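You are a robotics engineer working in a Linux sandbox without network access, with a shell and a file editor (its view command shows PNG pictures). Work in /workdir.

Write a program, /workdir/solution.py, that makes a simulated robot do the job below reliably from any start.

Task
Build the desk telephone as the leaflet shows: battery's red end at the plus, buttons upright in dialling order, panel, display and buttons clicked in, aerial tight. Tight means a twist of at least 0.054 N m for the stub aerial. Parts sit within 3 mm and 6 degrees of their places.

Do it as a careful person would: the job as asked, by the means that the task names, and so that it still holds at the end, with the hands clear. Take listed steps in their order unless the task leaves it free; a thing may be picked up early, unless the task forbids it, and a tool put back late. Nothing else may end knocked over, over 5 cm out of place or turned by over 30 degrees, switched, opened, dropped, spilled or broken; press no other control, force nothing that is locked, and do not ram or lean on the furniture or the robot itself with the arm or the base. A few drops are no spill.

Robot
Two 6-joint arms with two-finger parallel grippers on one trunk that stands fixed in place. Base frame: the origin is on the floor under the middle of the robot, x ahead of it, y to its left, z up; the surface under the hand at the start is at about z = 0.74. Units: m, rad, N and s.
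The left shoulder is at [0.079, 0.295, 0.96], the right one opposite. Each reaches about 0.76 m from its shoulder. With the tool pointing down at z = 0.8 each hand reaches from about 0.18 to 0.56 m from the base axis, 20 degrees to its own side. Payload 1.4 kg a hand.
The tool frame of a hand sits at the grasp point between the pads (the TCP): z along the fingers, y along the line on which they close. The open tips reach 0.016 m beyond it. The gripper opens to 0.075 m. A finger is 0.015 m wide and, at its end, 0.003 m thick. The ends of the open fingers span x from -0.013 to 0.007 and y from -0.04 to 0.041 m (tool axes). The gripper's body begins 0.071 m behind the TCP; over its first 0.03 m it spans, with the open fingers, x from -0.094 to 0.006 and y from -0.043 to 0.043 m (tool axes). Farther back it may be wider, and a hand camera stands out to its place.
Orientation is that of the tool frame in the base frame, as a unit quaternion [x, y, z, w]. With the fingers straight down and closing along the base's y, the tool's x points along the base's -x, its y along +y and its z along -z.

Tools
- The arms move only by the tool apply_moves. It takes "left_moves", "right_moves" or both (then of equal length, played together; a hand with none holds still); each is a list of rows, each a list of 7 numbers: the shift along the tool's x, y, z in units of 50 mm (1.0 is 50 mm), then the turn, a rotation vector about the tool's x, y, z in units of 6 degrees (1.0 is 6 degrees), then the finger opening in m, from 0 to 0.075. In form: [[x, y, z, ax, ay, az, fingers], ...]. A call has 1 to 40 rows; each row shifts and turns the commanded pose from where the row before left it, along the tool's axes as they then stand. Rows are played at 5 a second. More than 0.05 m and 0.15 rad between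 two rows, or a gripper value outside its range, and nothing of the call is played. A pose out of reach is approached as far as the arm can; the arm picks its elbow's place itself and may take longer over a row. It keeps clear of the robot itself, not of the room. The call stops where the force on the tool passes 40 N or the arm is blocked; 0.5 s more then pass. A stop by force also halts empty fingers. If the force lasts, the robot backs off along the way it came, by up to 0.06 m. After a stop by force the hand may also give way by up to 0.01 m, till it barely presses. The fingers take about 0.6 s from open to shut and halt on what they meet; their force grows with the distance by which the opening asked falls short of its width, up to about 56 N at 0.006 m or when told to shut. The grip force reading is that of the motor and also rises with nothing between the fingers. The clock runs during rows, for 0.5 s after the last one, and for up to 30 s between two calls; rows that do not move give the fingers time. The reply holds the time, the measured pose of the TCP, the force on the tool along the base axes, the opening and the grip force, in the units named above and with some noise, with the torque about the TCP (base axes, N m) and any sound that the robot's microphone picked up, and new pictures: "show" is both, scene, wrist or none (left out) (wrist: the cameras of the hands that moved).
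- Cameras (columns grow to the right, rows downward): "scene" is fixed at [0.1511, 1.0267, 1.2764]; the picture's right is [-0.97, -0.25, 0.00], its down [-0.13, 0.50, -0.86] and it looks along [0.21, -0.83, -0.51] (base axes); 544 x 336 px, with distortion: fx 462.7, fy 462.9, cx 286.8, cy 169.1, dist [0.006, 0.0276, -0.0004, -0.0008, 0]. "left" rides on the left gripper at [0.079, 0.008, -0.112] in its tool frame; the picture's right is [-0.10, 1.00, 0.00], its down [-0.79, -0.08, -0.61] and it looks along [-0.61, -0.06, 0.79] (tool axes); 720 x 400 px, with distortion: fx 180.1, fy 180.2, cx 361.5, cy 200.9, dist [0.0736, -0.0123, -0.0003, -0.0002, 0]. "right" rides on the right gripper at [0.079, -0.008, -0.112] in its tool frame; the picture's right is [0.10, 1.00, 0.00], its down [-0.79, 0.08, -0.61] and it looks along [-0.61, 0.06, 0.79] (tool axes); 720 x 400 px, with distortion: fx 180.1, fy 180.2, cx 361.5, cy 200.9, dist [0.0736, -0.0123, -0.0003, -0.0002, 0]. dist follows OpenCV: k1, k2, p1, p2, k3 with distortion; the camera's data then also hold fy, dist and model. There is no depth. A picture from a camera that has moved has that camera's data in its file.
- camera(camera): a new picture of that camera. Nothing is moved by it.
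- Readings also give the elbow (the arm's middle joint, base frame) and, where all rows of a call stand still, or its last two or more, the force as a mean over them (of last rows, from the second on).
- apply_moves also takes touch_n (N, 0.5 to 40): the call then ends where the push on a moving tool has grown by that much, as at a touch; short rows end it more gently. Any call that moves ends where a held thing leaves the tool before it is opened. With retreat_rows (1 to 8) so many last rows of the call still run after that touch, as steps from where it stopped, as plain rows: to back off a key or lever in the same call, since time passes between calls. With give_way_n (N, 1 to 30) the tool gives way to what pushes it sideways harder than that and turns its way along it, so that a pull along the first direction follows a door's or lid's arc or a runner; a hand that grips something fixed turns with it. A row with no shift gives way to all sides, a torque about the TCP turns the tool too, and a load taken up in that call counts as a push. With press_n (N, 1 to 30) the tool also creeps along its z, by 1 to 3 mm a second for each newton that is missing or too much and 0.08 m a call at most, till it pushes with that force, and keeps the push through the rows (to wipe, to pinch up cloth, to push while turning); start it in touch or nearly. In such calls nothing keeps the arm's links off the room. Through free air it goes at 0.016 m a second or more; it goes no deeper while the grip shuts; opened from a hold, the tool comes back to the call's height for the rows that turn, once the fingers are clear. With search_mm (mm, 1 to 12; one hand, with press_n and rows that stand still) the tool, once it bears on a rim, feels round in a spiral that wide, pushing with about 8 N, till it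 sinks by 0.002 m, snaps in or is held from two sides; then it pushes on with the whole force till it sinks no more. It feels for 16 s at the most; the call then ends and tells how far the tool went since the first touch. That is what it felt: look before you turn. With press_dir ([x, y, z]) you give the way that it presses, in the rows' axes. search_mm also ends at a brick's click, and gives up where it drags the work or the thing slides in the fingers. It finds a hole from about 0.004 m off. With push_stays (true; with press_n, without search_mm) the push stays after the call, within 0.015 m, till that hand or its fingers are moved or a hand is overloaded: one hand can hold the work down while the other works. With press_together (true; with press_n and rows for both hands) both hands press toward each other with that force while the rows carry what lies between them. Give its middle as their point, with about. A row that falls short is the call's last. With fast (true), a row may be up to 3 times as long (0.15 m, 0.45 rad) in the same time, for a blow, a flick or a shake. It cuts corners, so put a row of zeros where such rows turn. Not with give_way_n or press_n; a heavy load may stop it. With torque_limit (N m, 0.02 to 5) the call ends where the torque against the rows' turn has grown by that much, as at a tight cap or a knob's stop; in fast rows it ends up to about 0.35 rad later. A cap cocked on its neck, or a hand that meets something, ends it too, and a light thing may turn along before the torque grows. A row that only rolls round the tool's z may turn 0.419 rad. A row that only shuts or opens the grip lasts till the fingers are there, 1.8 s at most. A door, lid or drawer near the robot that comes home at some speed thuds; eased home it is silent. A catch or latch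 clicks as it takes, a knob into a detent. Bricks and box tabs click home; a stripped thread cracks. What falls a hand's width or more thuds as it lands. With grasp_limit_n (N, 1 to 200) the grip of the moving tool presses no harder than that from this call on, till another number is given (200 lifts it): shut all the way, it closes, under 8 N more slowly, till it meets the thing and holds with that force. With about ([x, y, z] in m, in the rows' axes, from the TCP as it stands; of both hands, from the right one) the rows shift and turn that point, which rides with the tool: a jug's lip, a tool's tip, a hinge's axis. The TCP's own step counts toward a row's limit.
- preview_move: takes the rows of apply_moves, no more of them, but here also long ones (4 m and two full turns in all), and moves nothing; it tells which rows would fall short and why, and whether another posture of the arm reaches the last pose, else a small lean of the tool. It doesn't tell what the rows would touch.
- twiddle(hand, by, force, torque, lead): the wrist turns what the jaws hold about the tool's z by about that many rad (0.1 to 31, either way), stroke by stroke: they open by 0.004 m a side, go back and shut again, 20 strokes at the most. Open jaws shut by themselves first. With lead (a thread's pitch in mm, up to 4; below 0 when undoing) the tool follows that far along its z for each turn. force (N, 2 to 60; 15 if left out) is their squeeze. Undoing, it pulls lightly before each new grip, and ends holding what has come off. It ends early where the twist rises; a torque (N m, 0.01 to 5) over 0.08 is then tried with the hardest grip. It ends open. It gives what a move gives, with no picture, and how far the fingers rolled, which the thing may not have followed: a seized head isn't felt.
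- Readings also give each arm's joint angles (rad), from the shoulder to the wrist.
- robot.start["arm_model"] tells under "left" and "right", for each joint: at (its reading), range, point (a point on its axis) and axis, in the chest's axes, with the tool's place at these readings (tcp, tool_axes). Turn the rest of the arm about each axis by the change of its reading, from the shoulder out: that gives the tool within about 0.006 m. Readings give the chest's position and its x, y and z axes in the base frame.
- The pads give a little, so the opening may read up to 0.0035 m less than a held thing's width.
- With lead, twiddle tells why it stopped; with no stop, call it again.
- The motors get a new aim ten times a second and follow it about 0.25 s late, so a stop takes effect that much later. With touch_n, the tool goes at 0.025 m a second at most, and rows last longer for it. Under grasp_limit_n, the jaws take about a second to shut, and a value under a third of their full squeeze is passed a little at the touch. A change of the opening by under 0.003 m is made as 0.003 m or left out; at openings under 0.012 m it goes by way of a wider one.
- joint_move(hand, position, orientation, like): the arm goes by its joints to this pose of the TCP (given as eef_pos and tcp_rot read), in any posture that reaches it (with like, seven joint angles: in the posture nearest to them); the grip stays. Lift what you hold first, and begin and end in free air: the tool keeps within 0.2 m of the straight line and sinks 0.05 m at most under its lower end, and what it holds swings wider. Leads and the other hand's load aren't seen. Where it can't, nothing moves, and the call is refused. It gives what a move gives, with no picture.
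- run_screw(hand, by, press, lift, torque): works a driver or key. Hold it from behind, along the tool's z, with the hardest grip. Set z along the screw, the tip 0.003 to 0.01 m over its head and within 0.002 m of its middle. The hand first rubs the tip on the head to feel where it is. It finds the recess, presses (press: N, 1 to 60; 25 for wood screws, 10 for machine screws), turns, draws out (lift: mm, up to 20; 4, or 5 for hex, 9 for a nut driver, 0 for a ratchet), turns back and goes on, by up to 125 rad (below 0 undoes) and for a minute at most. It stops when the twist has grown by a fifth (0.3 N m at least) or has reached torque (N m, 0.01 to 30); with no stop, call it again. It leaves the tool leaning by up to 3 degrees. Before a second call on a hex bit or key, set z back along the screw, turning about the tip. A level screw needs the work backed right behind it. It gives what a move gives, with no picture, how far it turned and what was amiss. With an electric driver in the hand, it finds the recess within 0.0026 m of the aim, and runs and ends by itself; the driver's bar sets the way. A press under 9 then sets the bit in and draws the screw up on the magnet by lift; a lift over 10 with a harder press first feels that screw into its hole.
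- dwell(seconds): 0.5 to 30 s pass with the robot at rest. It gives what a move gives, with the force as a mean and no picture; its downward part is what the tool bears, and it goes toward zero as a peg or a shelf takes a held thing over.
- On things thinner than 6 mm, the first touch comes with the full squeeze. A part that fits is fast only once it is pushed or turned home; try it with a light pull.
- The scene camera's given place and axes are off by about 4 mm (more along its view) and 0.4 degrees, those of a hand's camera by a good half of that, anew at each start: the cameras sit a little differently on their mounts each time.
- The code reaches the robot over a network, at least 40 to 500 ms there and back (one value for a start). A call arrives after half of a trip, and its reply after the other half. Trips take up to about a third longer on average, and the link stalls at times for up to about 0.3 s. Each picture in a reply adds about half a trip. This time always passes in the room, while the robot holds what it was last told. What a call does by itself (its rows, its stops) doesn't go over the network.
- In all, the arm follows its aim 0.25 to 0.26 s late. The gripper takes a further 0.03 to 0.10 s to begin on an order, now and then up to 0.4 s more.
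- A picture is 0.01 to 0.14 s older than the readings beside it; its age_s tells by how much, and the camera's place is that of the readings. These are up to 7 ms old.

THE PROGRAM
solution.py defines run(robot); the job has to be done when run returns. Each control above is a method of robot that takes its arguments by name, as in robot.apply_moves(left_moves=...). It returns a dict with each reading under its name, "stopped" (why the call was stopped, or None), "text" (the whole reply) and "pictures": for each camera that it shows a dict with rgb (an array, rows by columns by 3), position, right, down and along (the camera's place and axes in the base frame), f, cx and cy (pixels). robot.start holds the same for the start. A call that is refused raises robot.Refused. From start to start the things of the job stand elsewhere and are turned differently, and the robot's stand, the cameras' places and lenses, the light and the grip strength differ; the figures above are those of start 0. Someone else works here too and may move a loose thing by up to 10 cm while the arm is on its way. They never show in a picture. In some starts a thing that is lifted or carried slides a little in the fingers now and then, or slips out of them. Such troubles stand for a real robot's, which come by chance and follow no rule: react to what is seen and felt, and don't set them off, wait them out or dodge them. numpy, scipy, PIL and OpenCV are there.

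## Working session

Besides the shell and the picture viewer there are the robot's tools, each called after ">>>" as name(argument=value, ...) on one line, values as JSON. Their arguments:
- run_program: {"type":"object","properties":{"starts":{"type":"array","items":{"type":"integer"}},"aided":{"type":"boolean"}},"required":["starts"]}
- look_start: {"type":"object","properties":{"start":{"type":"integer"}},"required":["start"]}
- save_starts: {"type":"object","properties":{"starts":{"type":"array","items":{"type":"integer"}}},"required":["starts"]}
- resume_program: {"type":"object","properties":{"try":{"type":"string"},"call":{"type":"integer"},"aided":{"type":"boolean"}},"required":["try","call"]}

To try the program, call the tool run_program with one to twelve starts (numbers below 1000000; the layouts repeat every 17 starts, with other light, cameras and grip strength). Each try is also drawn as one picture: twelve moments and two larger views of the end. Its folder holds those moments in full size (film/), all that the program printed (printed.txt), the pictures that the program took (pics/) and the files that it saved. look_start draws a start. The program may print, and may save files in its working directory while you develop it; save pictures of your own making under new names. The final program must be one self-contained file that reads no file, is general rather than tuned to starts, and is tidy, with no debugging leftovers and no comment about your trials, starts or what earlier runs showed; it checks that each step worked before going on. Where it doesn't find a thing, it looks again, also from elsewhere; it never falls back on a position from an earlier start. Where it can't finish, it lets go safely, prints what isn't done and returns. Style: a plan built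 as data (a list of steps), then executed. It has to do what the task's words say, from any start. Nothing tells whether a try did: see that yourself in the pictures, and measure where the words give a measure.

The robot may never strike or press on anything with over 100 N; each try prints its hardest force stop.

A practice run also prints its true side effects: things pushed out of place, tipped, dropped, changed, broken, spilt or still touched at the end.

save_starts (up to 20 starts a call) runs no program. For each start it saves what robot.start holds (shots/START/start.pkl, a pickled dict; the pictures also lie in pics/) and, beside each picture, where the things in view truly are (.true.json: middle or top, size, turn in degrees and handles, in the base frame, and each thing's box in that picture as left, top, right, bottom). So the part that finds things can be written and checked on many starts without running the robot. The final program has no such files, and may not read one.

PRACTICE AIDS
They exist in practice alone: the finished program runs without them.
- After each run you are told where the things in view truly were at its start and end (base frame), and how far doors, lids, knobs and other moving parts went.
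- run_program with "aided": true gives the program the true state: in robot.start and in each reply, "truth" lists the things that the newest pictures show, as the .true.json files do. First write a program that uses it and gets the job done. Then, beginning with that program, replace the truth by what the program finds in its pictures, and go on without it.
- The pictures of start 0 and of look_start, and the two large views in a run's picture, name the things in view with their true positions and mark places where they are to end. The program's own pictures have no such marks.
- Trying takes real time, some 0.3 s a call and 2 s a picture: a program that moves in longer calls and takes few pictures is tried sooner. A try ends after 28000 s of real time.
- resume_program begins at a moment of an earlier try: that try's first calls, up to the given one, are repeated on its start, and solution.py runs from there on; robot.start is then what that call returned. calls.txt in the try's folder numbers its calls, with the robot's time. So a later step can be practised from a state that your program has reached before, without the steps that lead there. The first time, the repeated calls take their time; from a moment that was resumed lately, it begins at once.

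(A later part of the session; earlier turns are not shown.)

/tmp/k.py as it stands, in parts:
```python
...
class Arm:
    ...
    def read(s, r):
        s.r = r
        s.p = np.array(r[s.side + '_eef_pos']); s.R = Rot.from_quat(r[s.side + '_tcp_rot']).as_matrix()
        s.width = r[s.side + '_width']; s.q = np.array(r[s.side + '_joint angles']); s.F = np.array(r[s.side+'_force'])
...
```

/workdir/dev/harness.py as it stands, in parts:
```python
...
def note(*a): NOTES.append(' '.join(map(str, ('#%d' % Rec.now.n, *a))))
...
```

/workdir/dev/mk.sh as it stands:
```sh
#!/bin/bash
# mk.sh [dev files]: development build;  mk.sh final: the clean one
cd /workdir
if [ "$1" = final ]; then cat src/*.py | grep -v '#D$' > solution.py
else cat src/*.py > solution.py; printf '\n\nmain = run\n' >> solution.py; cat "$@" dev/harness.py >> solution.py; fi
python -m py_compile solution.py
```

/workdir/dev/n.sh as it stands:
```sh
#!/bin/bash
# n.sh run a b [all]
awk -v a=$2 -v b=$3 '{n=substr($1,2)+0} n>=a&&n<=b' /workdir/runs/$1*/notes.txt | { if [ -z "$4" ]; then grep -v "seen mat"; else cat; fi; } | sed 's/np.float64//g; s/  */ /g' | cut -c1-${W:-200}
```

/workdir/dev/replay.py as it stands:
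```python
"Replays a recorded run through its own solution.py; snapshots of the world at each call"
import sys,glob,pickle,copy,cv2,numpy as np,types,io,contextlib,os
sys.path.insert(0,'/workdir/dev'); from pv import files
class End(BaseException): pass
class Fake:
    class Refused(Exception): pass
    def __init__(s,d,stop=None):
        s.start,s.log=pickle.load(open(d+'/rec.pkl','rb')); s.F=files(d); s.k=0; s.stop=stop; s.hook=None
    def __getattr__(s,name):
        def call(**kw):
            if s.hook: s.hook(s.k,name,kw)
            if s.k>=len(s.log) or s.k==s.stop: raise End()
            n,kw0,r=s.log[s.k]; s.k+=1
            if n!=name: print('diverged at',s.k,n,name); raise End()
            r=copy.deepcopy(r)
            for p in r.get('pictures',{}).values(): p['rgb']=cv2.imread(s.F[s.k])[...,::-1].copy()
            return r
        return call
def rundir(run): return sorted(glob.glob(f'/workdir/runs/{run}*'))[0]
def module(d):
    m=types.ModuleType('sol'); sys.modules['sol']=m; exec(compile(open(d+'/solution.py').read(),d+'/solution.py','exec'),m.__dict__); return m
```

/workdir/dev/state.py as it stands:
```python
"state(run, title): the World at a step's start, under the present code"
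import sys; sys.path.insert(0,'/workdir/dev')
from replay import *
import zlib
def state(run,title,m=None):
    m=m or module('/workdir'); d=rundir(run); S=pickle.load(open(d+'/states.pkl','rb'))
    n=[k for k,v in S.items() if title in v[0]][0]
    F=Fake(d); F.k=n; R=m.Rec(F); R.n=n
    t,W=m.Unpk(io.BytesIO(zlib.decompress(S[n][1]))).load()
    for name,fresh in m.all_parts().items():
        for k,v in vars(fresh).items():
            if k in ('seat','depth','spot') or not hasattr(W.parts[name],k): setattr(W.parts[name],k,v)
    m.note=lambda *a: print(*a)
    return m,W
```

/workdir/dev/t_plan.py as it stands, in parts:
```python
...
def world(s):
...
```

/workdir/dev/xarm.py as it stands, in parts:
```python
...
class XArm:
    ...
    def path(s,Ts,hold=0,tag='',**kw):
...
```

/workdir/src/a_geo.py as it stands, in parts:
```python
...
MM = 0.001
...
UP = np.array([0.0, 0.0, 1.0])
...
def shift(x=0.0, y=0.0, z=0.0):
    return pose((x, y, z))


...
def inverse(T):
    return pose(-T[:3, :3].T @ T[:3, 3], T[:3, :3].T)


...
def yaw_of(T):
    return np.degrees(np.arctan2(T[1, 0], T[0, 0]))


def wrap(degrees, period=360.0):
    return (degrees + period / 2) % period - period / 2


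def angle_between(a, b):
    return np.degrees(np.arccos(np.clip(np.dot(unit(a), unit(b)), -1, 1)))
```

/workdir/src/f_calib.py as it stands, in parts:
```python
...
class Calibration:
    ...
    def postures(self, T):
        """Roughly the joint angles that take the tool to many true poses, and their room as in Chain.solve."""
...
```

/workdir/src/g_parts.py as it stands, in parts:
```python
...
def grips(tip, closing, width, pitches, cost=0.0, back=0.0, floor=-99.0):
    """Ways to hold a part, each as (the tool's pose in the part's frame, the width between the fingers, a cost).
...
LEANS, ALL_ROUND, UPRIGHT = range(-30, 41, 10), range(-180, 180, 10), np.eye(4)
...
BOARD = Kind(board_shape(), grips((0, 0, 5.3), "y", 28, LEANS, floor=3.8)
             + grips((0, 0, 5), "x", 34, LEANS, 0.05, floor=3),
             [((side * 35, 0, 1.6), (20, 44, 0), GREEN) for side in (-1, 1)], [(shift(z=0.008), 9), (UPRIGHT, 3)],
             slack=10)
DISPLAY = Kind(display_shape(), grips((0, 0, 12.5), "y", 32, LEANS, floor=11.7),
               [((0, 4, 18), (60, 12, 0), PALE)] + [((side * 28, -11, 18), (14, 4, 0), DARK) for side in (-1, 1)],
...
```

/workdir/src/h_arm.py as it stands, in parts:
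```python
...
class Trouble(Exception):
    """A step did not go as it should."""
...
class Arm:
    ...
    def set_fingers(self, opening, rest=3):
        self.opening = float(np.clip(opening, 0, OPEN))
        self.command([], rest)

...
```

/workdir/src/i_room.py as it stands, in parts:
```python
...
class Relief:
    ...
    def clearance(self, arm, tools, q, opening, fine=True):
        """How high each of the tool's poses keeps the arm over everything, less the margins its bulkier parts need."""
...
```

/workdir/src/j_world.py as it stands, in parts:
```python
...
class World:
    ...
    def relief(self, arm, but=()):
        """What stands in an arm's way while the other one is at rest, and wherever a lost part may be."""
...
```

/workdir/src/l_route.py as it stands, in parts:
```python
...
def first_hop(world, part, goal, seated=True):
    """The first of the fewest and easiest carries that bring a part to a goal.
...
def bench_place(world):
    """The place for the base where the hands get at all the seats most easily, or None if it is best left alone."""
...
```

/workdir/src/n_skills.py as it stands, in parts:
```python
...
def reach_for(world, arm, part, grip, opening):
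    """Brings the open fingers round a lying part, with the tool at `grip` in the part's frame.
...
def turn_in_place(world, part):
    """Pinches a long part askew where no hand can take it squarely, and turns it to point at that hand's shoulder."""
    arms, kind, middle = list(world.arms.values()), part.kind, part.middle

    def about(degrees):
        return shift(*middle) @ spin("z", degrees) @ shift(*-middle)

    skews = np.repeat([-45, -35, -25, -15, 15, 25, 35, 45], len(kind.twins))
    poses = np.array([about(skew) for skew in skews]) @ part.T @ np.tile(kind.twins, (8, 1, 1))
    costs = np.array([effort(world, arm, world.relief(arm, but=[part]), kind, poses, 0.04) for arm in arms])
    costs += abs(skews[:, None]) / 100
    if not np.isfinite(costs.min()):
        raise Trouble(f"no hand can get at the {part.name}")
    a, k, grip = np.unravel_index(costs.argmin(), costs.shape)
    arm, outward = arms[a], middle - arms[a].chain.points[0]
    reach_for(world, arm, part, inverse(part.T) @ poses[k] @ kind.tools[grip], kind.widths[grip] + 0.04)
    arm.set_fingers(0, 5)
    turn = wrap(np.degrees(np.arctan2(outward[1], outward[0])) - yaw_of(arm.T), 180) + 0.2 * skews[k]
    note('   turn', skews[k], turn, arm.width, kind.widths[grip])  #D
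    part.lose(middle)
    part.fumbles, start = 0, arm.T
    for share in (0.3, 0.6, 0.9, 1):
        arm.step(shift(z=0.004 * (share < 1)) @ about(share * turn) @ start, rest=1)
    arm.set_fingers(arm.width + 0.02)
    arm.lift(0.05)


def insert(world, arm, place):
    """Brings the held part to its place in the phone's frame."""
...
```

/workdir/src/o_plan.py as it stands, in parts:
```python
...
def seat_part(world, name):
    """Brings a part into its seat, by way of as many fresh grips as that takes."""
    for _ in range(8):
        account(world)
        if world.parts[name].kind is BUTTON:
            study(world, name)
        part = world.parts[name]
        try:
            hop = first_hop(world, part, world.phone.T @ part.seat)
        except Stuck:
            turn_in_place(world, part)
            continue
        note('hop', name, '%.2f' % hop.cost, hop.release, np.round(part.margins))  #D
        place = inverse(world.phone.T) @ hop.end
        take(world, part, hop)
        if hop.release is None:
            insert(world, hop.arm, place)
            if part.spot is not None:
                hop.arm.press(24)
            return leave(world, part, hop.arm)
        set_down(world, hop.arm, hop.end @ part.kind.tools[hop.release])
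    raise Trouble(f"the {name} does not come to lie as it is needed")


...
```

```bash
cd /workdir; export OMP_NUM_THREADS=1 OPENBLAS_NUM_THREADS=1; W=200 dev/n.sh 038_start131 101 124 all | tail -50; cat > /tmp/t1.py <<'E'
import sys; sys.path.insert(0,'/workdir/dev')
from state import *
m,W=state('038_start131','fit the board')
globals().update({k:v for k,v in vars(m).items() if not k.startswith('__') and k not in('state','module')})
b=W.parts['board']; print(b.T.round(3), b.raised)
arm=W.arms['right']; rel=W.relief(arm,but=[b])
print('offsets', np.degrees((arm.calibration.values[:36].reshape(6, 6)[:, 3:] * arm.chain.axes).sum(1)))
for T in (b.T,):
  for k,(tool,w) in enumerate(zip(BOARD.tools,BOARD.widths)):
    t=(T@tool)[None]; q,room=arm.calibration.postures(t); r2=arm.calibration.postures(shift(z=.03)@t)[1]
    if room[0]>-0.3: print(k,w,'lean %.0f'%angle_between(t[0,:3,2],-UP),'room',room,r2,'free',rel.clearance(arm,t,q,w+.012)/MM,q)
E
python /tmp/t1.py
```

```text
#101 seen mat 0.36 [1. 2.] cam [-1. -1.4 -0.7 0.1 0.1 -0.2] base:72 batt:76 pane:68 9:86 [-0. 0. 0.]
#101 done battery 0.80 [ 0.4 -0.9 -1. 1.6 2.5 1.6] 2.0 []
#101 STEP fit the board
#104 seen mat 0.44 [ 0. -2.] cam [ 1.4 1.1 2.7 -0.1 0.3 0.5] base:79 boar:75 #:64 [-0.1 -0. 0. ]
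#104 take board right lean 40 sup 0.76 [ 0.3 -1.1 0.1 -0.1 -0.4 -0.2]
#108 turn 15 2.834544645733331 0.0327 0.034
#116 seen mat 0.79 [0. 0.] cam [-1.8 -1.8 -0.3 0. -0.1 -0.1] disp:80 1:80 2:73 call:64 4:68 5:83 6:74 7:93 8:85 0:66 #:75 None
#118 seen mat 0.81 [0. 0.] cam [-0.5 1.2 -0.3 0. 0.1 0.3] disp:69 1:79 2:74 call:85 4:60 5:77 6:71 7:75 8:88 *:68 0:80 #:66 [-0.1 0.1 -0. ]
#120 seen mat 0.43 [-1. 3.] cam [ 1. 1.7 -0. -0. -0.1 0.1] base:66 #:66 [-0. -0.2 0. ]
#120 Finder 0.49/0.48
#120 found board [ 0.7 -0.13 0.76] False
#120 TROUBLE fit the board no hand can get at the board
#122 TROUBLE fit the board no hand can get at the board
#122 TROUBLE fit the board no hand can get at the board
#122 TROUBLE fit the board no hand can get at the board
#122 TROUBLE fit the board no hand can get at the board
#122 TROUBLE fit the board no hand can get at the board
#122 TROUBLE fit the board no hand can get at the board
#122 TROUBLE fit the board no hand can get at the board
#122 TROUBLE fit the board no hand can get at the board
#122 STEP take the hands clear
[[ 0.    1.   -0.    0.69]
 [-1.    0.    0.   -0.14]
 [ 0.    0.    1.    0.75]
 [ 0.    0.    0.    1.  ]] 0.008
offsets [-0.21  1.32 -0.85  1.67 -1.04  1.55]
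23 0.034 lean 40 room [0.03] [0.01] free [2.86] [[0.3  1.33 0.61 0.48 1.77 0.2 ]]
```

```bash
cd /workdir; grep -H "   turn " runs/03[2-8]*/notes.txt runs/01[6-9]*/notes.txt | cut -c1-150; echo; grep -H "take board" runs/03[2-8]*/notes.txt | awk -F'[/ ]' '{print $2,$5,$6,$7,$8,$9,$10,$11}' | column -c 200; echo; grep -H "TROUBLE" runs/03[2-8]*/notes.txt | grep -v "037_\|start131" | cut -c1-190
```

```text
runs/033_start109/notes.txt:#813    turn 15 46.327340650673904 0.0374 0.038
runs/033_start109/notes.txt:#830    turn -15 7.698434779925719 0.0374 0.038
runs/033_start109/notes.txt:#848    turn -15 12.846922208987934 0.0374 0.038
runs/033_start109/notes.txt:#865    turn -15 13.541151508811481 0.0377 0.038
runs/033_start109/notes.txt:#883    turn -15 12.147883280660295 0.0374 0.038
runs/033_start109/notes.txt:#900    turn -15 13.920635644413892 0.0377 0.038
runs/033_start109/notes.txt:#918    turn -15 12.68339117624356 0.0377 0.038
runs/033_start109/notes.txt:#935    turn -15 12.662423979068024 0.0377 0.038
runs/033_start109/notes.txt:#954    turn -15 13.256596632973071 0.0374 0.038
runs/033_start109/notes.txt:#971    turn -15 13.67804616288268 0.0377 0.038
runs/033_start109/notes.txt:#988    turn -15 13.29838705997372 0.0374 0.038
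runs/033_start109/notes.txt:#1005    turn -15 12.624823527706639 0.0377 0.038
runs/033_start109/notes.txt:#1022    turn -15 12.12744658287616 0.0374 0.038
runs/033_start109/notes.txt:#1039    turn -15 15.18317034339077 0.0377 0.038
runs/033_start109/notes.txt:#1056    turn -15 14.366439963958527 0.0377 0.038
runs/033_start109/notes.txt:#1073    turn -15 12.895314485435676 0.0377 0.038
runs/033_start110/notes.txt:#188    turn 15 59.74497221924514 0.0309 0.032
runs/033_start111/notes.txt:#153    turn -15 -69.63578426809516 0.0311 0.032
runs/033_start114/notes.txt:#98    turn 15 2.492089426874145 0.0327 0.034
runs/035_start122/notes.txt:#199    turn -45 -43.9933519011181 0.0308 0.032
runs/035_start127/notes.txt:#233    turn 15 60.11393665237415 0.0308 0.032
runs/035_start128/notes.txt:#172    turn 35 69.37886724334084 0.0314 0.032
runs/037_start20/notes.txt:#182    turn -45 -42.82761781351388 0.0307 0.032
runs/038_start131/notes.txt:#108    turn 15 2.834544645733331 0.0327 0.034
runs/019_start54/notes.txt:#163    turn -45 -41.82012980749229 0.0307 0.032


runs/032_start102/notes.txt:#53 TROUBLE fit the speaker the left hand came down on something
runs/032_start102/notes.txt:#400 TROUBLE fit button 3 the button 3 is not where it was
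runs/032_start103/notes.txt:#771 TROUBLE screw the aerial tight the right arm can't reach there
runs/032_start103/notes.txt:#773 TROUBLE screw the aerial tight the right arm can't reach there
runs/032_start103/notes.txt:#775 TROUBLE screw the aerial tight the right arm can't reach there
runs/032_start103/notes.txt:#777 TROUBLE screw the aerial tight the right arm can't reach there
runs/032_start103/notes.txt:#779 TROUBLE screw the aerial tight the right arm can't reach there
runs/032_start103/notes.txt:#781 TROUBLE screw the aerial tight the right arm can't reach there
runs/032_start104/notes.txt:#39 TROUBLE set the base in place the left arm was held up: stopped in row 1 (left hand): the held thing left the tool; the commanded pose is now the measured one
runs/032_start104/notes.txt:#42 TROUBLE set the base in place the base is no longer seen in the fingers
runs/032_start104/notes.txt:#45 TROUBLE set the base in place the base is no longer seen in the fingers
runs/032_start104/notes.txt:#48 TROUBLE set the base in place the base is no longer seen in the fingers
runs/032_start104/notes.txt:#51 TROUBLE set the base in place the base is no longer seen in the fingers
runs/032_start104/notes.txt:#54 TROUBLE set the base in place the base is no longer seen in the fingers
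runs/032_start104/notes.txt:#57 TROUBLE take the hands clear the base is no longer seen in the fingers
runs/032_start104/notes.txt:#60 TROUBLE take the hands clear the base is no longer seen in the fingers
runs/032_start104/notes.txt:#63 TROUBLE take the hands clear the base is no longer seen in the fingers
runs/032_start104/notes.txt:#66 TROUBLE take the hands clear the base is no longer seen in the fingers
runs/032_start104/notes.txt:#69 TROUBLE take the hands clear the base is no longer seen in the fingers
runs/032_start104/notes.txt:#72 TROUBLE take the hands clear the base is no longer seen in the fingers
runs/032_start105/notes.txt:#33 TROUBLE set the base in place the base is not where it was
runs/032_start105/notes.txt:#37 TROUBLE set the base in place the base is not where it was
runs/032_start105/notes.txt:#41 TROUBLE set the base in place the base is not where it was
runs/032_start105/notes.txt:#45 TROUBLE set the base in place the base is not where it was
runs/032_start105/notes.txt:#49 TROUBLE set the base in place the base is not where it was
runs/032_start105/notes.txt:#53 TROUBLE set the base in place the base is not where it was
runs/032_start106/notes.txt:#229 TROUBLE fit the display the display does not click in
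runs/032_start106/notes.txt:#263 TROUBLE fit the display the display has not stayed in its seat
runs/032_start106/notes.txt:#692 TROUBLE fit button # the button # does not go in
runs/032_start107/notes.txt:#261 TROUBLE fit button 2 the right arm was held up: stopped in row 5 (right hand): the held thing left the tool; the commanded pose is now the measured one
runs/032_start107/notes.txt:#913 TROUBLE lay the handset in its cradle the fingers missed the handset
runs/032_start107/notes.txt:#974 TROUBLE lay the handset in its cradle can't find the handset
runs/032_start107/notes.txt:#988 TROUBLE lay the handset in its cradle the left arm was held up: out of reach
runs/032_start107/notes.txt:#1046 TROUBLE lay the handset in its cradle can't find the handset
runs/032_start107/notes.txt:#1105 TROUBLE lay the handset in its cradle can't find the handset
runs/032_start107/notes.txt:#1165 TROUBLE lay the handset in its cradle can't find the handset
runs/033_start109/notes.txt:#941 TROUBLE lay the handset in its cradle the handset does not come to lie as it is needed
runs/033_start109/notes.txt:#1079 TROUBLE lay the handset in its cradle the handset does not come to lie as it is needed
runs/033_start110/notes.txt:#32 TROUBLE set the base in place the base is not where it was
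runs/033_start110/notes.txt:#834 TROUBLE screw the aerial tight no hand can turn the aerial
runs/033_start110/notes.txt:#834 TROUBLE screw the aerial tight no hand can turn the aerial
runs/033_start110/notes.txt:#834 TROUBLE screw the aerial tight no hand can turn the aerial
runs/033_start110/notes.txt:#834 TROUBLE screw the aerial tight no hand can turn the aerial
runs/033_start110/notes.txt:#834 TROUBLE screw the aerial tight no hand can turn the aerial
runs/033_start110/notes.txt:#834 TROUBLE screw the aerial tight no hand can turn the aerial
runs/033_start111/notes.txt:#153 TROUBLE fit the display the right arm can't reach there
runs/033_start111/notes.txt:#202 TROUBLE fit the display the display has not stayed in its seat
runs/033_start112/notes.txt:#325 TROUBLE fit button 2 the fingers missed the button 2
runs/033_start112/notes.txt:#460 TROUBLE fit button 3 the button 3 does not click in
runs/033_start112/notes.txt:#464 TROUBLE fit button 3 the button 3 is not where it was
runs/033_start112/notes.txt:#470 TROUBLE fit button 3 the button 3 is not where it was
runs/033_start112/notes.txt:#476 TROUBLE fit button 3 the button 3 is not where it was
runs/033_start112/notes.txt:#482 TROUBLE fit button 3 the button 3 is not where it was
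runs/033_start112/notes.txt:#488 TROUBLE fit button 3 the button 3 is not where it was
runs/033_start113/notes.txt:#460 TROUBLE fit button 7 the right arm was held up: out of reach
runs/033_start113/notes.txt:#866 TROUBLE lay the handset in its cradle the handset does not go in
runs/033_start114/notes.txt:#140 TROUBLE fit the board can't find the board
runs/033_start114/notes.txt:#176 TROUBLE fit the board can't find the board
runs/033_start114/notes.txt:#212 TROUBLE fit the board can't find the board
runs/033_start114/notes.txt:#248 TROUBLE fit the board can't find the board
runs/033_start114/notes.txt:#284 TROUBLE fit the board can't find the board
runs/033_start114/notes.txt:#320 TROUBLE fit the board can't find the board
runs/034_start115/notes.txt:#136 TROUBLE fit the panel the panel has not stayed in its seat
runs/034_start115/notes.txt:#190 TROUBLE fit the panel the panel does not click in
runs/034_start115/notes.txt:#218 TROUBLE fit the panel the panel has not stayed in its seat
runs/034_start118/notes.txt:#666 TROUBLE fit button 0 the right arm was held up: out of reach
runs/034_start120/notes.txt:#39 TROUBLE set the base in place the left arm was held up: stopped in row 1 (left hand): the held thing left the tool; the commanded pose is now the measured one
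runs/034_start121/notes.txt:#642 TROUBLE fit button # the right arm was held up: out of reach
runs/034_start121/notes.txt:#698 TROUBLE stand the aerial on its stud the right arm was held up: out of reach
runs/035_start122/notes.txt:#163 TROUBLE fit the panel the panel has not stayed in its seat
runs/035_start122/notes.txt:#990 TROUBLE lay the handset in its cradle the fingers missed the handset
runs/035_start122/notes.txt:#999 TROUBLE lay the handset in its cradle the fingers missed the handset
runs/035_start122/notes.txt:#1008 TROUBLE lay the handset in its cradle the fingers missed the handset
runs/035_start122/notes.txt:#1022 TROUBLE lay the handset in its cradle the fingers missed the handset
runs/035_start124/notes.txt:#154 TROUBLE fit the display the display is not where it was
runs/035_start124/notes.txt:#622 TROUBLE fit button 9 the right arm was held up: stopped in row 3 (right hand): the force on the tool passed its limit at 41 N (the readings are from after th
runs/035_start124/notes.txt:#626 TROUBLE fit button 9 the right arm was held up: stopped in row 3 (right hand): the force on the tool passed its limit at 54 N (the readings are from after th
runs/035_start126/notes.txt:#207 TROUBLE fit button call the button call sits badly in the fingers
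runs/035_start126/notes.txt:#222 TROUBLE fit button call the button call sits badly in the fingers
runs/035_start126/notes.txt:#358 TROUBLE fit button 3 the button 3 is not where it was
runs/035_start127/notes.txt:#40 TROUBLE fit the speaker the speaker sits badly in the fingers
runs/035_start127/notes.txt:#48 TROUBLE fit the speaker the fingers missed the speaker
runs/035_start127/notes.txt:#57 TROUBLE fit the speaker the left arm was held up: stopped in row 4 (left hand): the held thing left the tool; the commanded pose is now the measured one
runs/035_start127/notes.txt:#66 TROUBLE fit the speaker the fingers missed the speaker
runs/035_start127/notes.txt:#101 TROUBLE fit the battery the fingers missed the battery
runs/035_start127/notes.txt:#111 TROUBLE fit the battery the fingers missed the battery
runs/035_start127/notes.txt:#705 TROUBLE fit button * the fingers missed the button *
runs/035_start127/notes.txt:#716 TROUBLE fit button * the fingers missed the button *
runs/035_start128/notes.txt:#94 TROUBLE fit the board the right arm can't reach there
runs/035_start128/notes.txt:#172 TROUBLE fit the display the right arm can't reach there
runs/035_start129/notes.txt:#642 TROUBLE fit button 0 the right arm was held up: stopped in row 18 (right hand): the held thing left the tool; the commanded pose is now the measured one
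runs/036_start126/notes.txt:#12 TROUBLE fit button 3 the button 3 is not where it was
runs/036_start126/notes.txt:#83 TROUBLE fit button 4 the button 4 sits badly in the fingers
runs/038_start130/notes.txt:#587 TROUBLE fit button 8 the button 8 does not click in
runs/038_start132/notes.txt:#941 TROUBLE lay the handset in its cradle the left arm was held up: stopped in row 4 (left hand): the held thing left the tool; the commanded pose is now the mea
runs/038_start133/notes.txt:#586 TROUBLE fit button 0 the right arm was held up: stopped in row 6 (right hand): the held thing left the tool; the commanded pose is now the measured one
runs/038_start135/notes.txt:#78 TROUBLE fit the battery the fingers missed the battery
runs/038_start135/notes.txt:#381 TROUBLE fit button 4 the button 4 sits badly in the fingersbash: column: command not found
```

```bash
cd /workdir; export OMP_NUM_THREADS=1 OPENBLAS_NUM_THREADS=1; dev/save.sh >/dev/null 2>&1; python - <<'E'
import re
p='src/g_parts.py'; s=open(p).read()
s=s.replace('''             + grips((0, 0, 5), "x", 34, LEANS, 0.05, floor=3),
''','''             + grips((0, 0, 5), "x", 34, LEANS, 0.05, floor=3)
             + [way for side in (-1, 1) for way in grips((side * 10, 0, 5.3), "y", 28, (30, 40), 0.25, floor=3.8)
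                + grips((0, side * 7, 5), "x", 34, (30, 40), 0.25, floor=3)],
''')
open(p,'w').write(s)
p='src/n_skills.py'; s=open(p).read()
open(p,'w').write(s)
p='src/o_plan.py'; s=open(p).read()
s=s.replace('''        except Stuck:
            turn_in_place(world, part)
            continue
''','''        except Stuck:
            if world.daring:
                turn_in_place(world, part)
            world.daring = max(world.daring, 1)
            continue
''')
open(p,'w').write(s)
E
dev/mk.sh; cat > /tmp/t1.py <<'E'
import sys; sys.path.insert(0,'/workdir/dev')
from state import *
m,W=state('038_start131','set the base')
globals().update({k:v for k,v in vars(m).items() if not k.startswith('__') and k not in('state','module')})
b=W.parts['board']
arm=W.arms['right']; rel=W.relief(arm,but=[b])
for T in (b.T,shift(.01)@b.T):
  for k,(tool,w) in enumerate(zip(BOARD.tools,BOARD.widths)):
    t=(T@tool)[None]; q,room=arm.calibration.postures(t); r2=arm.calibration.postures(shift(z=.03)@t)[1]
    if room[0]>-0.15: print(k,w,'lean %.0f'%angle_between(t[0,:3,2],-UP),'room',room,r2,'free',rel.clearance(arm,t,q,w+.012)/MM,q)
import time; t=time.time()
g=bench_place(W); print(g, time.time()-t)
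W.phone.T=g
h=first_hop(W,b,g@b.seat); print(h.cost,h.arm.side,h.grip,h.release,h.end[:3,3])
E
python /tmp/t1.py
```

```text
23 0.034 lean 40 room [0.03] [0.01] free [2.86] [[0.3  1.33 0.61 0.48 1.77 0.2 ]]
37 0.034 lean 40 room [0.1] [0.08] free [2.84] [[0.3  1.27 0.73 0.41 1.77 0.2 ]]
45 0.034 lean 40 room [-0.07] [-0.15] free [2.88] [[0.3  1.43 0.41 0.58 1.77 0.2 ]]
37 0.034 lean 40 room [-0.] [-0.03] free [2.84] [[0.3  1.37 0.54 0.51 1.77 0.2 ]]
bench 485 now inf best [2.26 2.27 3.08]
   choice 5 [0.5  0.08] 180 3.02 4.13 (np.float64(7.736465807397126), np.int64(5))
   choice 1 [0.49 0.08] 90 3.04 3.79 (np.float64(7.367075995582224), np.int64(1))
   choice 16 [0.52 0.05] -165 5.27 6.82 (np.float64(7.367075995582224), np.int64(1))
   choice 21 [0.52 0.07] 105 5.85 6.91 (np.float64(7.367075995582224), np.int64(1))
   choice 20 [0.52 0.07] 75 5.89 6.09 (np.float64(7.367075995582224), np.int64(1))
   choice 60 [0.53 0.05] 135 5.95 7.37 (np.float64(7.367075995582224), np.int64(1))
   choice 15 [0.52 0.05] 165 6.19 7.69 (np.float64(7.367075995582224), np.int64(1))
   choice 61 [0.53 0.05] 150 6.25 7.69 (np.float64(7.367075995582224), np.int64(1))
   choice 59 [0.53 0.05] 120 6.96 8.18 (np.float64(7.367075995582224), np.int64(1))
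[[ 0.   -1.    0.    0.49]
 [ 1.    0.    0.    0.08]
 [ 0.    0.    1.    0.75]
 [ 0.    0.    0.    1.  ]] 15.540098428726196
3.5742757353201418 right 37 37 [ 0.46 -0.08  0.75]
```

```bash
cd /workdir; export OMP_NUM_THREADS=1 OPENBLAS_NUM_THREADS=1; python - <<'E'
p='src/o_plan.py'; s=open(p).read()
s=s.replace('''            if world.daring:
                turn_in_place(world, part)
            world.daring = max(world.daring, 1)
''','''            turn_in_place(world, part)
''')
open(p,'w').write(s)
p='src/n_skills.py'; s=open(p).read()
old=s[s.index("    if not np.isfinite(costs.min()):\n        raise Trouble(f\"no hand can get at the {part.name}\")"):s.index("    note('   turn'")]
new='''    a, k, grip = np.unravel_index(costs.argmin(), costs.shape)
    arm, outward, tool = arms[a], middle - arms[a].chain.points[0], poses[k] @ kind.tools[grip]
    turn = wrap(np.degrees(np.arctan2(outward[1], outward[0])) - yaw_of(tool), 180) + 0.2 * skews[k]
    if not np.isfinite(costs.min()) or abs(skews[k] + turn) < 25:
        raise Trouble(f"no hand can get at the {part.name}")
    reach_for(world, arm, part, inverse(part.T) @ tool, kind.widths[grip] + 0.04)
    arm.set_fingers(0, 5)
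'''
s=s.replace(old,new)
open(p,'w').write(s)
E
sed -n '/^def turn_in_place/,/^def insert/p' src/n_skills.py; for r in 033_start111 035_start128; do W=170 dev/n.sh $r 140 185 | grep -B3 -A8 "   turn\| turn " | head -30; done
```

```text
def turn_in_place(world, part):
    """Pinches a long part askew where no hand can take it squarely, and turns it to point at that hand's shoulder."""
    arms, kind, middle = list(world.arms.values()), part.kind, part.middle

    def about(degrees):
        return shift(*middle) @ spin("z", degrees) @ shift(*-middle)

    skews = np.repeat([-45, -35, -25, -15, 15, 25, 35, 45], len(kind.twins))
    poses = np.array([about(skew) for skew in skews]) @ part.T @ np.tile(kind.twins, (8, 1, 1))
    costs = np.array([effort(world, arm, world.relief(arm, but=[part]), kind, poses, 0.04) for arm in arms])
    costs += abs(skews[:, None]) / 100
    a, k, grip = np.unravel_index(costs.argmin(), costs.shape)
    arm, outward, tool = arms[a], middle - arms[a].chain.points[0], poses[k] @ kind.tools[grip]
    turn = wrap(np.degrees(np.arctan2(outward[1], outward[0])) - yaw_of(tool), 180) + 0.2 * skews[k]
    if not np.isfinite(costs.min()) or abs(skews[k] + turn) < 25:
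        raise Trouble(f"no hand can get at the {part.name}")
    reach_for(world, arm, part, inverse(part.T) @ tool, kind.widths[grip] + 0.04)
    arm.set_fingers(0, 5)
    note('   turn', skews[k], turn, arm.width, kind.widths[grip])  #D
    part.lose(middle)
    part.fumbles, start = 0, arm.T
    for share in (0.3, 0.6, 0.9, 1):
        arm.step(shift(z=0.004 * (share < 1)) @ about(share * turn) @ start, rest=1)
    arm.set_fingers(arm.width + 0.02)
    arm.lift(0.05)


def insert(world, arm, place):
#146 done panel 0.63 [-0.2 3.4 -0.3 -0. 0.1 0.2] ['snap']
#146 STEP fit the display
#149 take display right lean 9 sup 0.80 [-0.3 -0.1 -0.3 0.3 -0.1 -0.3]
#153 turn -15 -69.63578426809516 0.0311 0.032
#153 TROUBLE fit the display the right arm can't reach there
#161 display 0.67/0.74 0.19/0.31 0.10/0.17 0.09/0.18
#161 hop display 0.57 None [0 0]
#163 take display right lean 1 sup 0.78 [-0.2 -0.1 0. 0.2 0. 0. ]
#168 grip [ 0.2 0.2 -1.6 -0.1 0.1 -0. ] w 30.8 sup 0.80 [-0.6 0.1 0.2 0.2 -0.1 0.1] sz 0.55
#171 held 0.84 -> 0.84 [-0.1 -0.1 0.1 0.2 -0. 0.1] 0.00
#171 sight off [-1. -3.4 22.9 -0.6 0.1 -0.5] push -1.36
#173 held 0.82 -> 0.83 [-0.1 -0. 0.1 0.1 -0. 0. ] 0.00
#164 done panel 0.51 [-0. 0.2 -0.8 0.1 -0.2 -0.1] 0.8 ['snap']
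#164 STEP fit the display
#167 take display right lean 17 sup 0.69 [-4. 1.3 0.1 -0. 0.1 -4.6]
#172 turn 35 69.37886724334084 0.0314 0.032
#172 TROUBLE fit the display the right arm can't reach there
#180 display 0.54/0.71 0.13/0.23 0.12/0.19 0.11/0.11
#180 hop display 0.69 None [0 0]
#182 take display right lean 12 sup 0.78 [ 0. -0.2 0.1 -0.1 0.1 -0. ]
```

```bash
cd /workdir; dev/mk.sh; for r in 038_start130; do W=190 dev/n.sh $r 555 610; done
```

```text
#555 press 9.3 [1.56, -1.98, 21.29] [348.2 45.9 794.7] 
#556 press 10.8 [0.33, -4.01, 23.12] [348. 46. 794.3] 
#561 done button 8 0.84 [-0.1 0.9 1.5 0.1 -2. -0.4] 1.8 []
#568 press 4.0 [-3.58, 1.96, 10.08] [349.6 46.4 804.4] 
#569 press 8.0 [-2.83, -0.59, 16.11] [349.6 46.6 803.8] 
#570 press 12.0 [-4.83, -0.9, 23.21] [349.4 46.9 802.8] 
#571 press 13.6 [-4.4, -2.14, 25.75] [349.2 47.3 802.4] 
#572 press 15.1 [-4.59, -2.23, 27.14] [348.5 48.4 801.5] 
#578 press 4.0 [-0.15, 0.36, 5.02] [350.2 45.6 804.4] 
#579 press 8.0 [-1.06, -0.02, 12.34] [350.2 46.1 803.4] 
#580 press 12.0 [-3.5, -0.35, 19.94] [350.1 46.2 802.5] 
#581 press 16.0 [-4.31, -1.04, 26.47] [349.8 46.6 801.5] 
#582 press 18.8 [-3.74, -2.43, 28.83] [348.3 48.4 799.4] 
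#583 press 20.9 [-4.46, -1.56, 28.85] [347.9 48.7 797.6] 
#584 press 23.0 [-4.03, -2.14, 30.94] [347.8 49.4 796.4] 
#585 press 24.5 [-3.8, -3.36, 33.48] [347.7 49.7 796.2] 
#586 press 26.0 [-4.05, -3.81, 35.26] [347.7 49.8 796. ] 
#587 TROUBLE fit button 8 the button 8 does not click in
#589 hop button 8 0.11 None [59. 26.]
#591 take button 8 left lean 2 sup 0.89 [ 0.2 -0.9 0. 0.1 0.3 -0.2]
#595 grip [ 0.4 -0.1 -0.5 0.1 -0. 0.2] w 12.9 sup 0.65 [ 0.4 0.3 0.1 -0.1 0. 0.1] sz 0.31
#598 held 0.69 -> 0.75 [-0.7 -0. -0.1 -0. -2.1 0. ] 0.03
#598 sight off [ 0.1 2.3 24. 0.2 -0.1 0.2] push 0.18
#600 held 0.74 -> 0.79 [-0.6 -0. -0.2 -0. -2. 0. ] 0.03
#600 sight off [ 1.1 -0.2 14.1 -0.2 -0.2 0. ] push 1.23
#601 settled in 1 [-0.4 0.2 -0. -0.2 -0.2 -0.1]
#602 kin [-0.3 0.6 2.3 -0.1 -0.1 -0.1] 
#603 press 1.8 [-1.42, 2.24, 4.19] [349.1 45.5 798.9] heard: snap
#607 done button 8 0.97 [ 0.3 0.7 1. -0.5 0.8 -0.4] 1.3 ['snap']
#607 STEP fit button 9
#607 hop button 9 0.01 None [84. 68.]
#610 take button 9 right lean 3 sup 0.73 [ 0.7 -0.2 0. 0.7 -2.4 0.5]
```

>>> run_program(starts=[148,165,136,140,142,137])

```text
start 148: the program ran to its end; ended at 2453 s after 1275 calls; force stops 0; side effects: none; picture: runs/039_start148/film.png
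truly, at the start (base frame, m): telephone base middle [0.564, 0.09, 0.758], turned -1.0 degrees; phone cell pack middle [0.42, 0.219, 0.752], turned 78.0 degrees; round loudspeaker middle [0.422, 0.367, 0.753], turned 11.0 degrees; main circuit board middle [0.698, -0.138, 0.759], turned -90.0 degrees; cordless handset middle [0.657, 0.445, 0.764], turned -154.0 degrees; keypad panel middle [0.567, 0.267, 0.758], turned -90.0 degrees; display unit middle [0.527, -0.321, 0.755], turned -96.0 degrees; number one button middle [0.458, -0.248, 0.754], turned -94.0 degrees; number two button middle [0.562, -0.145, 0.754], turned -86.0 degrees; number three button middle [0.453, -0.16, 0.753], turned 13.0 degrees; number four button middle [0.562, -0.249, 0.754], turned -89.0 degrees; number five button middle [0.51, -0.145, 0.754], turned -97.0 degrees; number six button middle [0.614, -0.093, 0.754], turned -82.0 degrees; call button middle [0.512, -0.11, 0.753], turned 135.0 degrees; number seven button middle [0.551, -0.18, 0.753], turned -42.0 degrees; number eight button middle [0.418, -0.039, 0.753], turned 7.0 degrees
truly, at the end (base frame, m): telephone base middle [0.491, 0.092, 0.758], turned 88.0 degrees; cordless handset middle [0.49, 0.025, 0.78], turned -91.0 degrees; keypad panel middle [0.492, 0.121, 0.778], turned 88.0 degrees; display unit middle [0.432, 0.108, 0.789], turned 89.0 degrees; number one button middle [0.477, 0.071, 0.781], turned 89.0 degrees; number two button middle [0.477, 0.103, 0.781], turned 88.0 degrees; number three button middle [0.478, 0.135, 0.781], turned 88.0 degrees; number four button middle [0.504, 0.07, 0.781], turned 88.0 degrees; number five button middle [0.504, 0.102, 0.781], turned 89.0 degrees; number six button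 middle [0.505, 0.134, 0.781], turned 89.0 degrees; call button middle [0.479, 0.167, 0.781], turned 88.0 degrees; number seven button middle [0.531, 0.069, 0.781], turned 88.0 degrees; number eight button middle [0.531, 0.101, 0.781], turned 89.0 degrees; number nine button middle [0.532, 0.133, 0.781], turned 89.0 degrees; star button middle [0.558, 0.069, 0.781], turned 89.0 degrees; number zero button middle [0.558, 0.101, 0.781], turned 89.0 degrees
Trouble on the way to fit button 8: the button 8 does not click in.
Trouble on the way to fit button 8: no hand can get at the button 8.
Trouble on the way to fit button 8: no hand can get at the button 8.
Trouble on the way to fit button *: the button * sits badly in the fingers.
Looking for the handset.
The telephone is built.
calls 1275 cpu 218 MB 715

start 165: the program ran to its end; ended at 2263 s after 1121 calls; force stops 0; side effects: none; picture: runs/039_start165/film.png
truly, at the start (base frame, m): telephone base middle [0.564, 0.09, 0.758], turned -1.0 degrees; phone cell pack middle [0.42, 0.219, 0.752], turned 78.0 degrees; round loudspeaker middle [0.422, 0.367, 0.753], turned 11.0 degrees; main circuit board middle [0.698, -0.138, 0.759], turned -90.0 degrees; cordless handset middle [0.657, 0.445, 0.764], turned -154.0 degrees; keypad panel middle [0.567, 0.267, 0.758], turned -90.0 degrees; display unit middle [0.528, -0.32, 0.755], turned -96.0 degrees; number one button middle [0.458, -0.248, 0.754], turned -94.0 degrees; number two button middle [0.562, -0.145, 0.754], turned -86.0 degrees; number three button middle [0.453, -0.16, 0.753], turned 13.0 degrees; number four button middle [0.562, -0.249, 0.754], turned -89.0 degrees; number five button middle [0.51, -0.144, 0.754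], turned -97.0 degrees; number six button middle [0.614, -0.093, 0.754], turned -82.0 degrees; call button middle [0.512, -0.11, 0.753], turned 135.0 degrees; number seven button middle [0.551, -0.179, 0.753], turned -42.0 degrees; number eight button middle [0.418, -0.039, 0.753], turned 7.0 degrees
truly, at the end (base frame, m): telephone base middle [0.486, 0.085, 0.758], turned 89.0 degrees; cordless handset middle [0.486, 0.018, 0.78], turned -91.0 degrees; keypad panel middle [0.487, 0.114, 0.778], turned 89.0 degrees; display unit middle [0.427, 0.101, 0.789], turned 89.0 degrees; number one button middle [0.472, 0.064, 0.781], turned 89.0 degrees; number two button middle [0.472, 0.096, 0.781], turned 89.0 degrees; number three button middle [0.473, 0.128, 0.781], turned 88.0 degrees; number four button middle [0.499, 0.064, 0.781], turned 89.0 degrees; number five button middle [0.499, 0.096, 0.781], turned 90.0 degrees; number six button middle [0.5, 0.128, 0.781], turned 89.0 degrees; call button middle [0.473, 0.16, 0.781], turned 89.0 degrees; number seven button middle [0.526, 0.063, 0.781], turned 89.0 degrees; number eight button middle [0.526, 0.095, 0.781], turned 89.0 degrees; number nine button middle [0.527, 0.127, 0.781], turned 90.0 degrees; star button middle [0.553, 0.063, 0.781], turned 90.0 degrees; number zero button middle [0.553, 0.095, 0.781], turned 90.0 degrees
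Trouble on the way to set the base in place: the base is not where it was.
Looking for the base.
Looking for the handset.
Trouble on the way to lay the handset in its cradle: the left arm was held up: stopped in row 8 (left hand): the held thing left the tool; the commanded pose is now the measured one.
Looking for the handset.
The telephone is built.
calls 1121 cpu 219 MB 733

start 136: the program ran to its end; ended at 2164 s after 981 calls; force stops 0; side effects: none; picture: runs/039_start136/film.png
truly, at the start (base frame, m): telephone base middle [0.381, 0.135, 0.758], turned -94.0 degrees; phone cell pack middle [0.211, 0.363, 0.752], turned -109.0 degrees; round loudspeaker middle [0.425, 0.558, 0.753], turned -55.0 degrees; main circuit board middle [0.498, -0.075, 0.759], turned -90.0 degrees; cordless handset middle [0.365, 0.448, 0.764], turned -90.0 degrees; keypad panel middle [0.365, 0.33, 0.758], turned -90.0 degrees; display unit middle [0.509, -0.261, 0.755], turned -55.0 degrees; number one button middle [0.273, -0.199, 0.753], turned -132.0 degrees; number two button middle [0.344, -0.098, 0.753], turned 53.0 degrees; number three button middle [0.231, -0.085, 0.753], turned -68.0 degrees; number four button middle [0.364, -0.175, 0.753], turned 78.0 degrees; number five button middle [0.31, -0.082, 0.754], turned -97.0 degrees; number six button middle [0.414, -0.03, 0.754], turned -82.0 degrees; call button middle [0.324, 0.002, 0.753], turned 57.0 degrees; number seven button middle [0.38, -0.123, 0.753], turned 91.0 degrees; number eight button middle [0.232, 0.058, 0.753], turned 148.0 degrees
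truly, at the end (base frame, m): telephone base middle [0.387, 0.129, 0.758], turned -94.0 degrees; cordless handset middle [0.39, 0.195, 0.78], turned -93.0 degrees; keypad panel middle [0.385, 0.1, 0.778], turned -94.0 degrees; display unit middle [0.446, 0.11, 0.789], turned -94.0 degrees; number one button middle [0.402, 0.149, 0.781], turned -94.0 degrees; number two button middle [0.4, 0.117, 0.781], turned -94.0 degrees; number three button middle [0.398, 0.085, 0.781], turned -93.0 degrees; number four button middle [0.375, 0.151, 0.781], turned -94.0 degrees; number five button middle [0.373, 0.119, 0.781], turned -94.0 degrees; number six button middle [0.371, 0.087, 0.781], turned -94.0 degrees; call button middle [0.396, 0.053, 0.781], turned -94.0 degrees; number seven button middle [0.348, 0.152, 0.781], turned -93.0 degrees; number eight button middle [0.346, 0.121, 0.781], turned -93.0 degrees; number nine button middle [0.344, 0.089, 0.781], turned -93.0 degrees; star button middle [0.321, 0.154, 0.781], turned -94.0 degrees; number zero button middle [0.319, 0.122, 0.781], turned -94.0 degrees
The telephone is built.
calls 981 cpu 188 MB 887

start 140: the program ran to its end; ended at 1577 s after 831 calls; force stops 0; side effects: none; picture: runs/039_start140/film.png
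truly, at the start (base frame, m): telephone base middle [0.465, -0.07, 0.758], turned -90.0 degrees; phone cell pack middle [0.324, 0.216, 0.752], turned -137.0 degrees; round loudspeaker middle [0.302, 0.042, 0.753], turned -168.0 degrees; main circuit board middle [0.598, -0.275, 0.759], turned -90.0 degrees; cordless handset middle [0.513, 0.286, 0.764], turned -50.0 degrees; keypad panel middle [0.465, 0.13, 0.758], turned -90.0 degrees; display unit middle [0.624, -0.441, 0.755], turned -72.0 degrees; number one button middle [0.342, -0.386, 0.753], turned -18.0 degrees; number two button middle [0.462, -0.282, 0.754], turned -86.0 degrees; number three button middle [0.345, -0.267, 0.753], turned -108.0 degrees; number four button middle [0.462, -0.386, 0.754], turned -89.0 degrees; number five button middle [0.41, -0.282, 0.754], turned -97.0 degrees; number six button middle [0.512, -0.252, 0.753], turned 7.0 degrees; call button middle [0.41, -0.23, 0.754], turned -87.0 degrees; number seven button middle [0.462, -0.334, 0.754], turned -96.0 degrees; number eight button middle [0.338, -0.151, 0.753], turned -150.0 degrees
truly, at the end (base frame, m): telephone base middle [0.449, -0.111, 0.758], turned -163.0 degrees; cordless handset middle [0.512, -0.091, 0.78], turned 17.0 degrees; keypad panel middle [0.421, -0.119, 0.778], turned -163.0 degrees; display unit middle [0.452, -0.172, 0.789], turned -163.0 degrees; number one button middle [0.473, -0.118, 0.781], turned -163.0 degrees; number two button middle [0.442, -0.127, 0.781], turned -163.0 degrees; number three button middle [0.411, -0.137, 0.781], turned -163.0 degrees; number four button middle [0.465, -0.092, 0.781], turned -163.0 degrees; number five button middle [0.434, -0.101, 0.781], turned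 -164.0 degrees; number six button middle [0.404, -0.111, 0.781], turned -163.0 degrees; call button middle [0.381, -0.146, 0.781], turned -163.0 degrees; number seven button middle [0.457, -0.066, 0.781], turned -163.0 degrees; number eight button middle [0.426, -0.076, 0.781], turned -164.0 degrees; number nine button middle [0.396, -0.085, 0.781], turned -163.0 degrees; star button middle [0.449, -0.04, 0.781], turned -164.0 degrees; number zero button middle [0.419, -0.05, 0.781], turned -164.0 degrees
The telephone is built.
calls 831 cpu 154 MB 955

start 142: the program ran to its end; ended at 1667 s after 820 calls; force stops 0; side effects: none; picture: runs/039_start142/film.png
truly, at the start (base frame, m): telephone base middle [0.365, 0.08, 0.758], turned -90.0 degrees; phone cell pack middle [0.465, 0.479, 0.752], turned 137.0 degrees; round loudspeaker middle [0.211, 0.513, 0.753], turned -23.0 degrees; main circuit board middle [0.498, -0.125, 0.759], turned -90.0 degrees; cordless handset middle [0.334, 0.402, 0.764], turned 92.0 degrees; keypad panel middle [0.365, 0.28, 0.758], turned -90.0 degrees; display unit middle [0.479, -0.312, 0.755], turned 9.0 degrees; number one button middle [0.258, -0.236, 0.754], turned -94.0 degrees; number two button middle [0.362, -0.132, 0.754], turned -86.0 degrees; number three button middle [0.258, -0.132, 0.754], turned -91.0 degrees; number four button middle [0.362, -0.236, 0.754], turned -89.0 degrees; number five button middle [0.31, -0.132, 0.754], turned -97.0 degrees; number six button middle [0.43, -0.088, 0.753], turned 103.0 degrees; call button middle [0.28, -0.039, 0.753], turned 12.0 degrees; number seven button middle [0.362, -0.184, 0.754], turned -96.0 degrees; number eight button middle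 [0.202, -0.107, 0.752], turned -43.0 degrees
truly, at the end (base frame, m): telephone base middle [0.355, 0.074, 0.758], turned 171.0 degrees; cordless handset middle [0.42, 0.064, 0.78], turned -9.0 degrees; keypad panel middle [0.326, 0.078, 0.778], turned 171.0 degrees; display unit middle [0.331, 0.017, 0.789], turned 171.0 degrees; number one button middle [0.373, 0.057, 0.781], turned 171.0 degrees; number two button middle [0.342, 0.062, 0.781], turned 171.0 degrees; number three button middle [0.31, 0.067, 0.781], turned 171.0 degrees; number four button middle [0.378, 0.083, 0.781], turned 171.0 degrees; number five button middle [0.346, 0.089, 0.781], turned 171.0 degrees; number six button middle [0.314, 0.093, 0.781], turned 172.0 degrees; call button middle [0.279, 0.072, 0.781], turned 171.0 degrees; number seven button middle [0.382, 0.11, 0.781], turned 171.0 degrees; number eight button middle [0.35, 0.115, 0.781], turned 171.0 degrees; number nine button middle [0.319, 0.12, 0.781], turned 171.0 degrees; star button middle [0.386, 0.137, 0.781], turned 171.0 degrees; number zero button middle [0.354, 0.142, 0.781], turned 171.0 degrees
Trouble on the way to fit button 8: the right hand came down on something.
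Trouble on the way to fit button 8: no hand can get at the button 8.
Trouble on the way to fit button 8: no hand can get at the button 8.
Trouble on the way to fit button 8: no hand can get at the button 8.
Trouble on the way to fit button 8: no hand can get at the button 8.
Trouble on the way to fit button 8: no hand can get at the button 8.
The telephone is built.
calls 820 cpu 183 MB 889

start 137: the program ran to its end; ended at 1935 s after 1012 calls; force stops 0; side effects: none; picture: runs/039_start137/film.png
truly, at the start (base frame, m): telephone base middle [0.515, 0.08, 0.758], turned -90.0 degrees; phone cell pack middle [0.389, 0.358, 0.752], turned -96.0 degrees; round loudspeaker middle [0.45, 0.416, 0.753], turned 118.0 degrees; main circuit board middle [0.648, -0.125, 0.759], turned -90.0 degrees; cordless handset middle [0.587, 0.402, 0.764], turned -96.0 degrees; keypad panel middle [0.515, 0.28, 0.758], turned -90.0 degrees; display unit middle [0.413, -0.329, 0.755], turned 43.0 degrees; number one button middle [0.395, -0.244, 0.753], turned -166.0 degrees; number two button middle [0.512, -0.132, 0.754], turned -86.0 degrees; number three button middle [0.376, -0.12, 0.753], turned 81.0 degrees; number four button middle [0.496, -0.263, 0.753], turned 172.0 degrees; number five button middle [0.46, -0.132, 0.754], turned -97.0 degrees; number six button middle [0.565, -0.041, 0.753], turned 99.0 degrees; call button middle [0.46, -0.08, 0.754], turned -87.0 degrees; number seven button middle [0.532, -0.187, 0.753], turned -42.0 degrees; number eight button middle [0.361, -0.008, 0.753], turned -34.0 degrees
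truly, at the end (base frame, m): telephone base middle [0.442, 0.103, 0.758], turned 174.0 degrees; cordless handset middle [0.508, 0.096, 0.78], turned 174.0 degrees; keypad panel middle [0.413, 0.106, 0.778], turned 174.0 degrees; display unit middle [0.42, 0.045, 0.789], turned 174.0 degrees; number one button middle [0.461, 0.087, 0.781], turned 174.0 degrees; number two button middle [0.429, 0.091, 0.781], turned 174.0 degrees; number three button middle [0.398, 0.094, 0.781], turned 174.0 degrees; number four button middle [0.464, 0.114, 0.781], turned 174.0 degrees; number five button middle [0.432, 0.117, 0.781], turned 173.0 degrees; number six button middle [0.401, 0.121, 0.781], turned 174.0 degrees; call button middle [0.366, 0.098, 0.781], turned 173.0 degrees; number seven button middle [0.467, 0.141, 0.781], turned 174.0 degrees; number eight button middle [0.435, 0.144, 0.781], turned 174.0 degrees; number nine button middle [0.403, 0.148, 0.781], turned 174.0 degrees; star button middle [0.47, 0.168, 0.781], turned 174.0 degrees; number zero button middle [0.438, 0.171, 0.781], turned 174.0 degrees
Looking for the button 4.
Trouble on the way to fit button *: the button * sits badly in the fingers.
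The telephone is built.
calls 1012 cpu 176 MB 766
```

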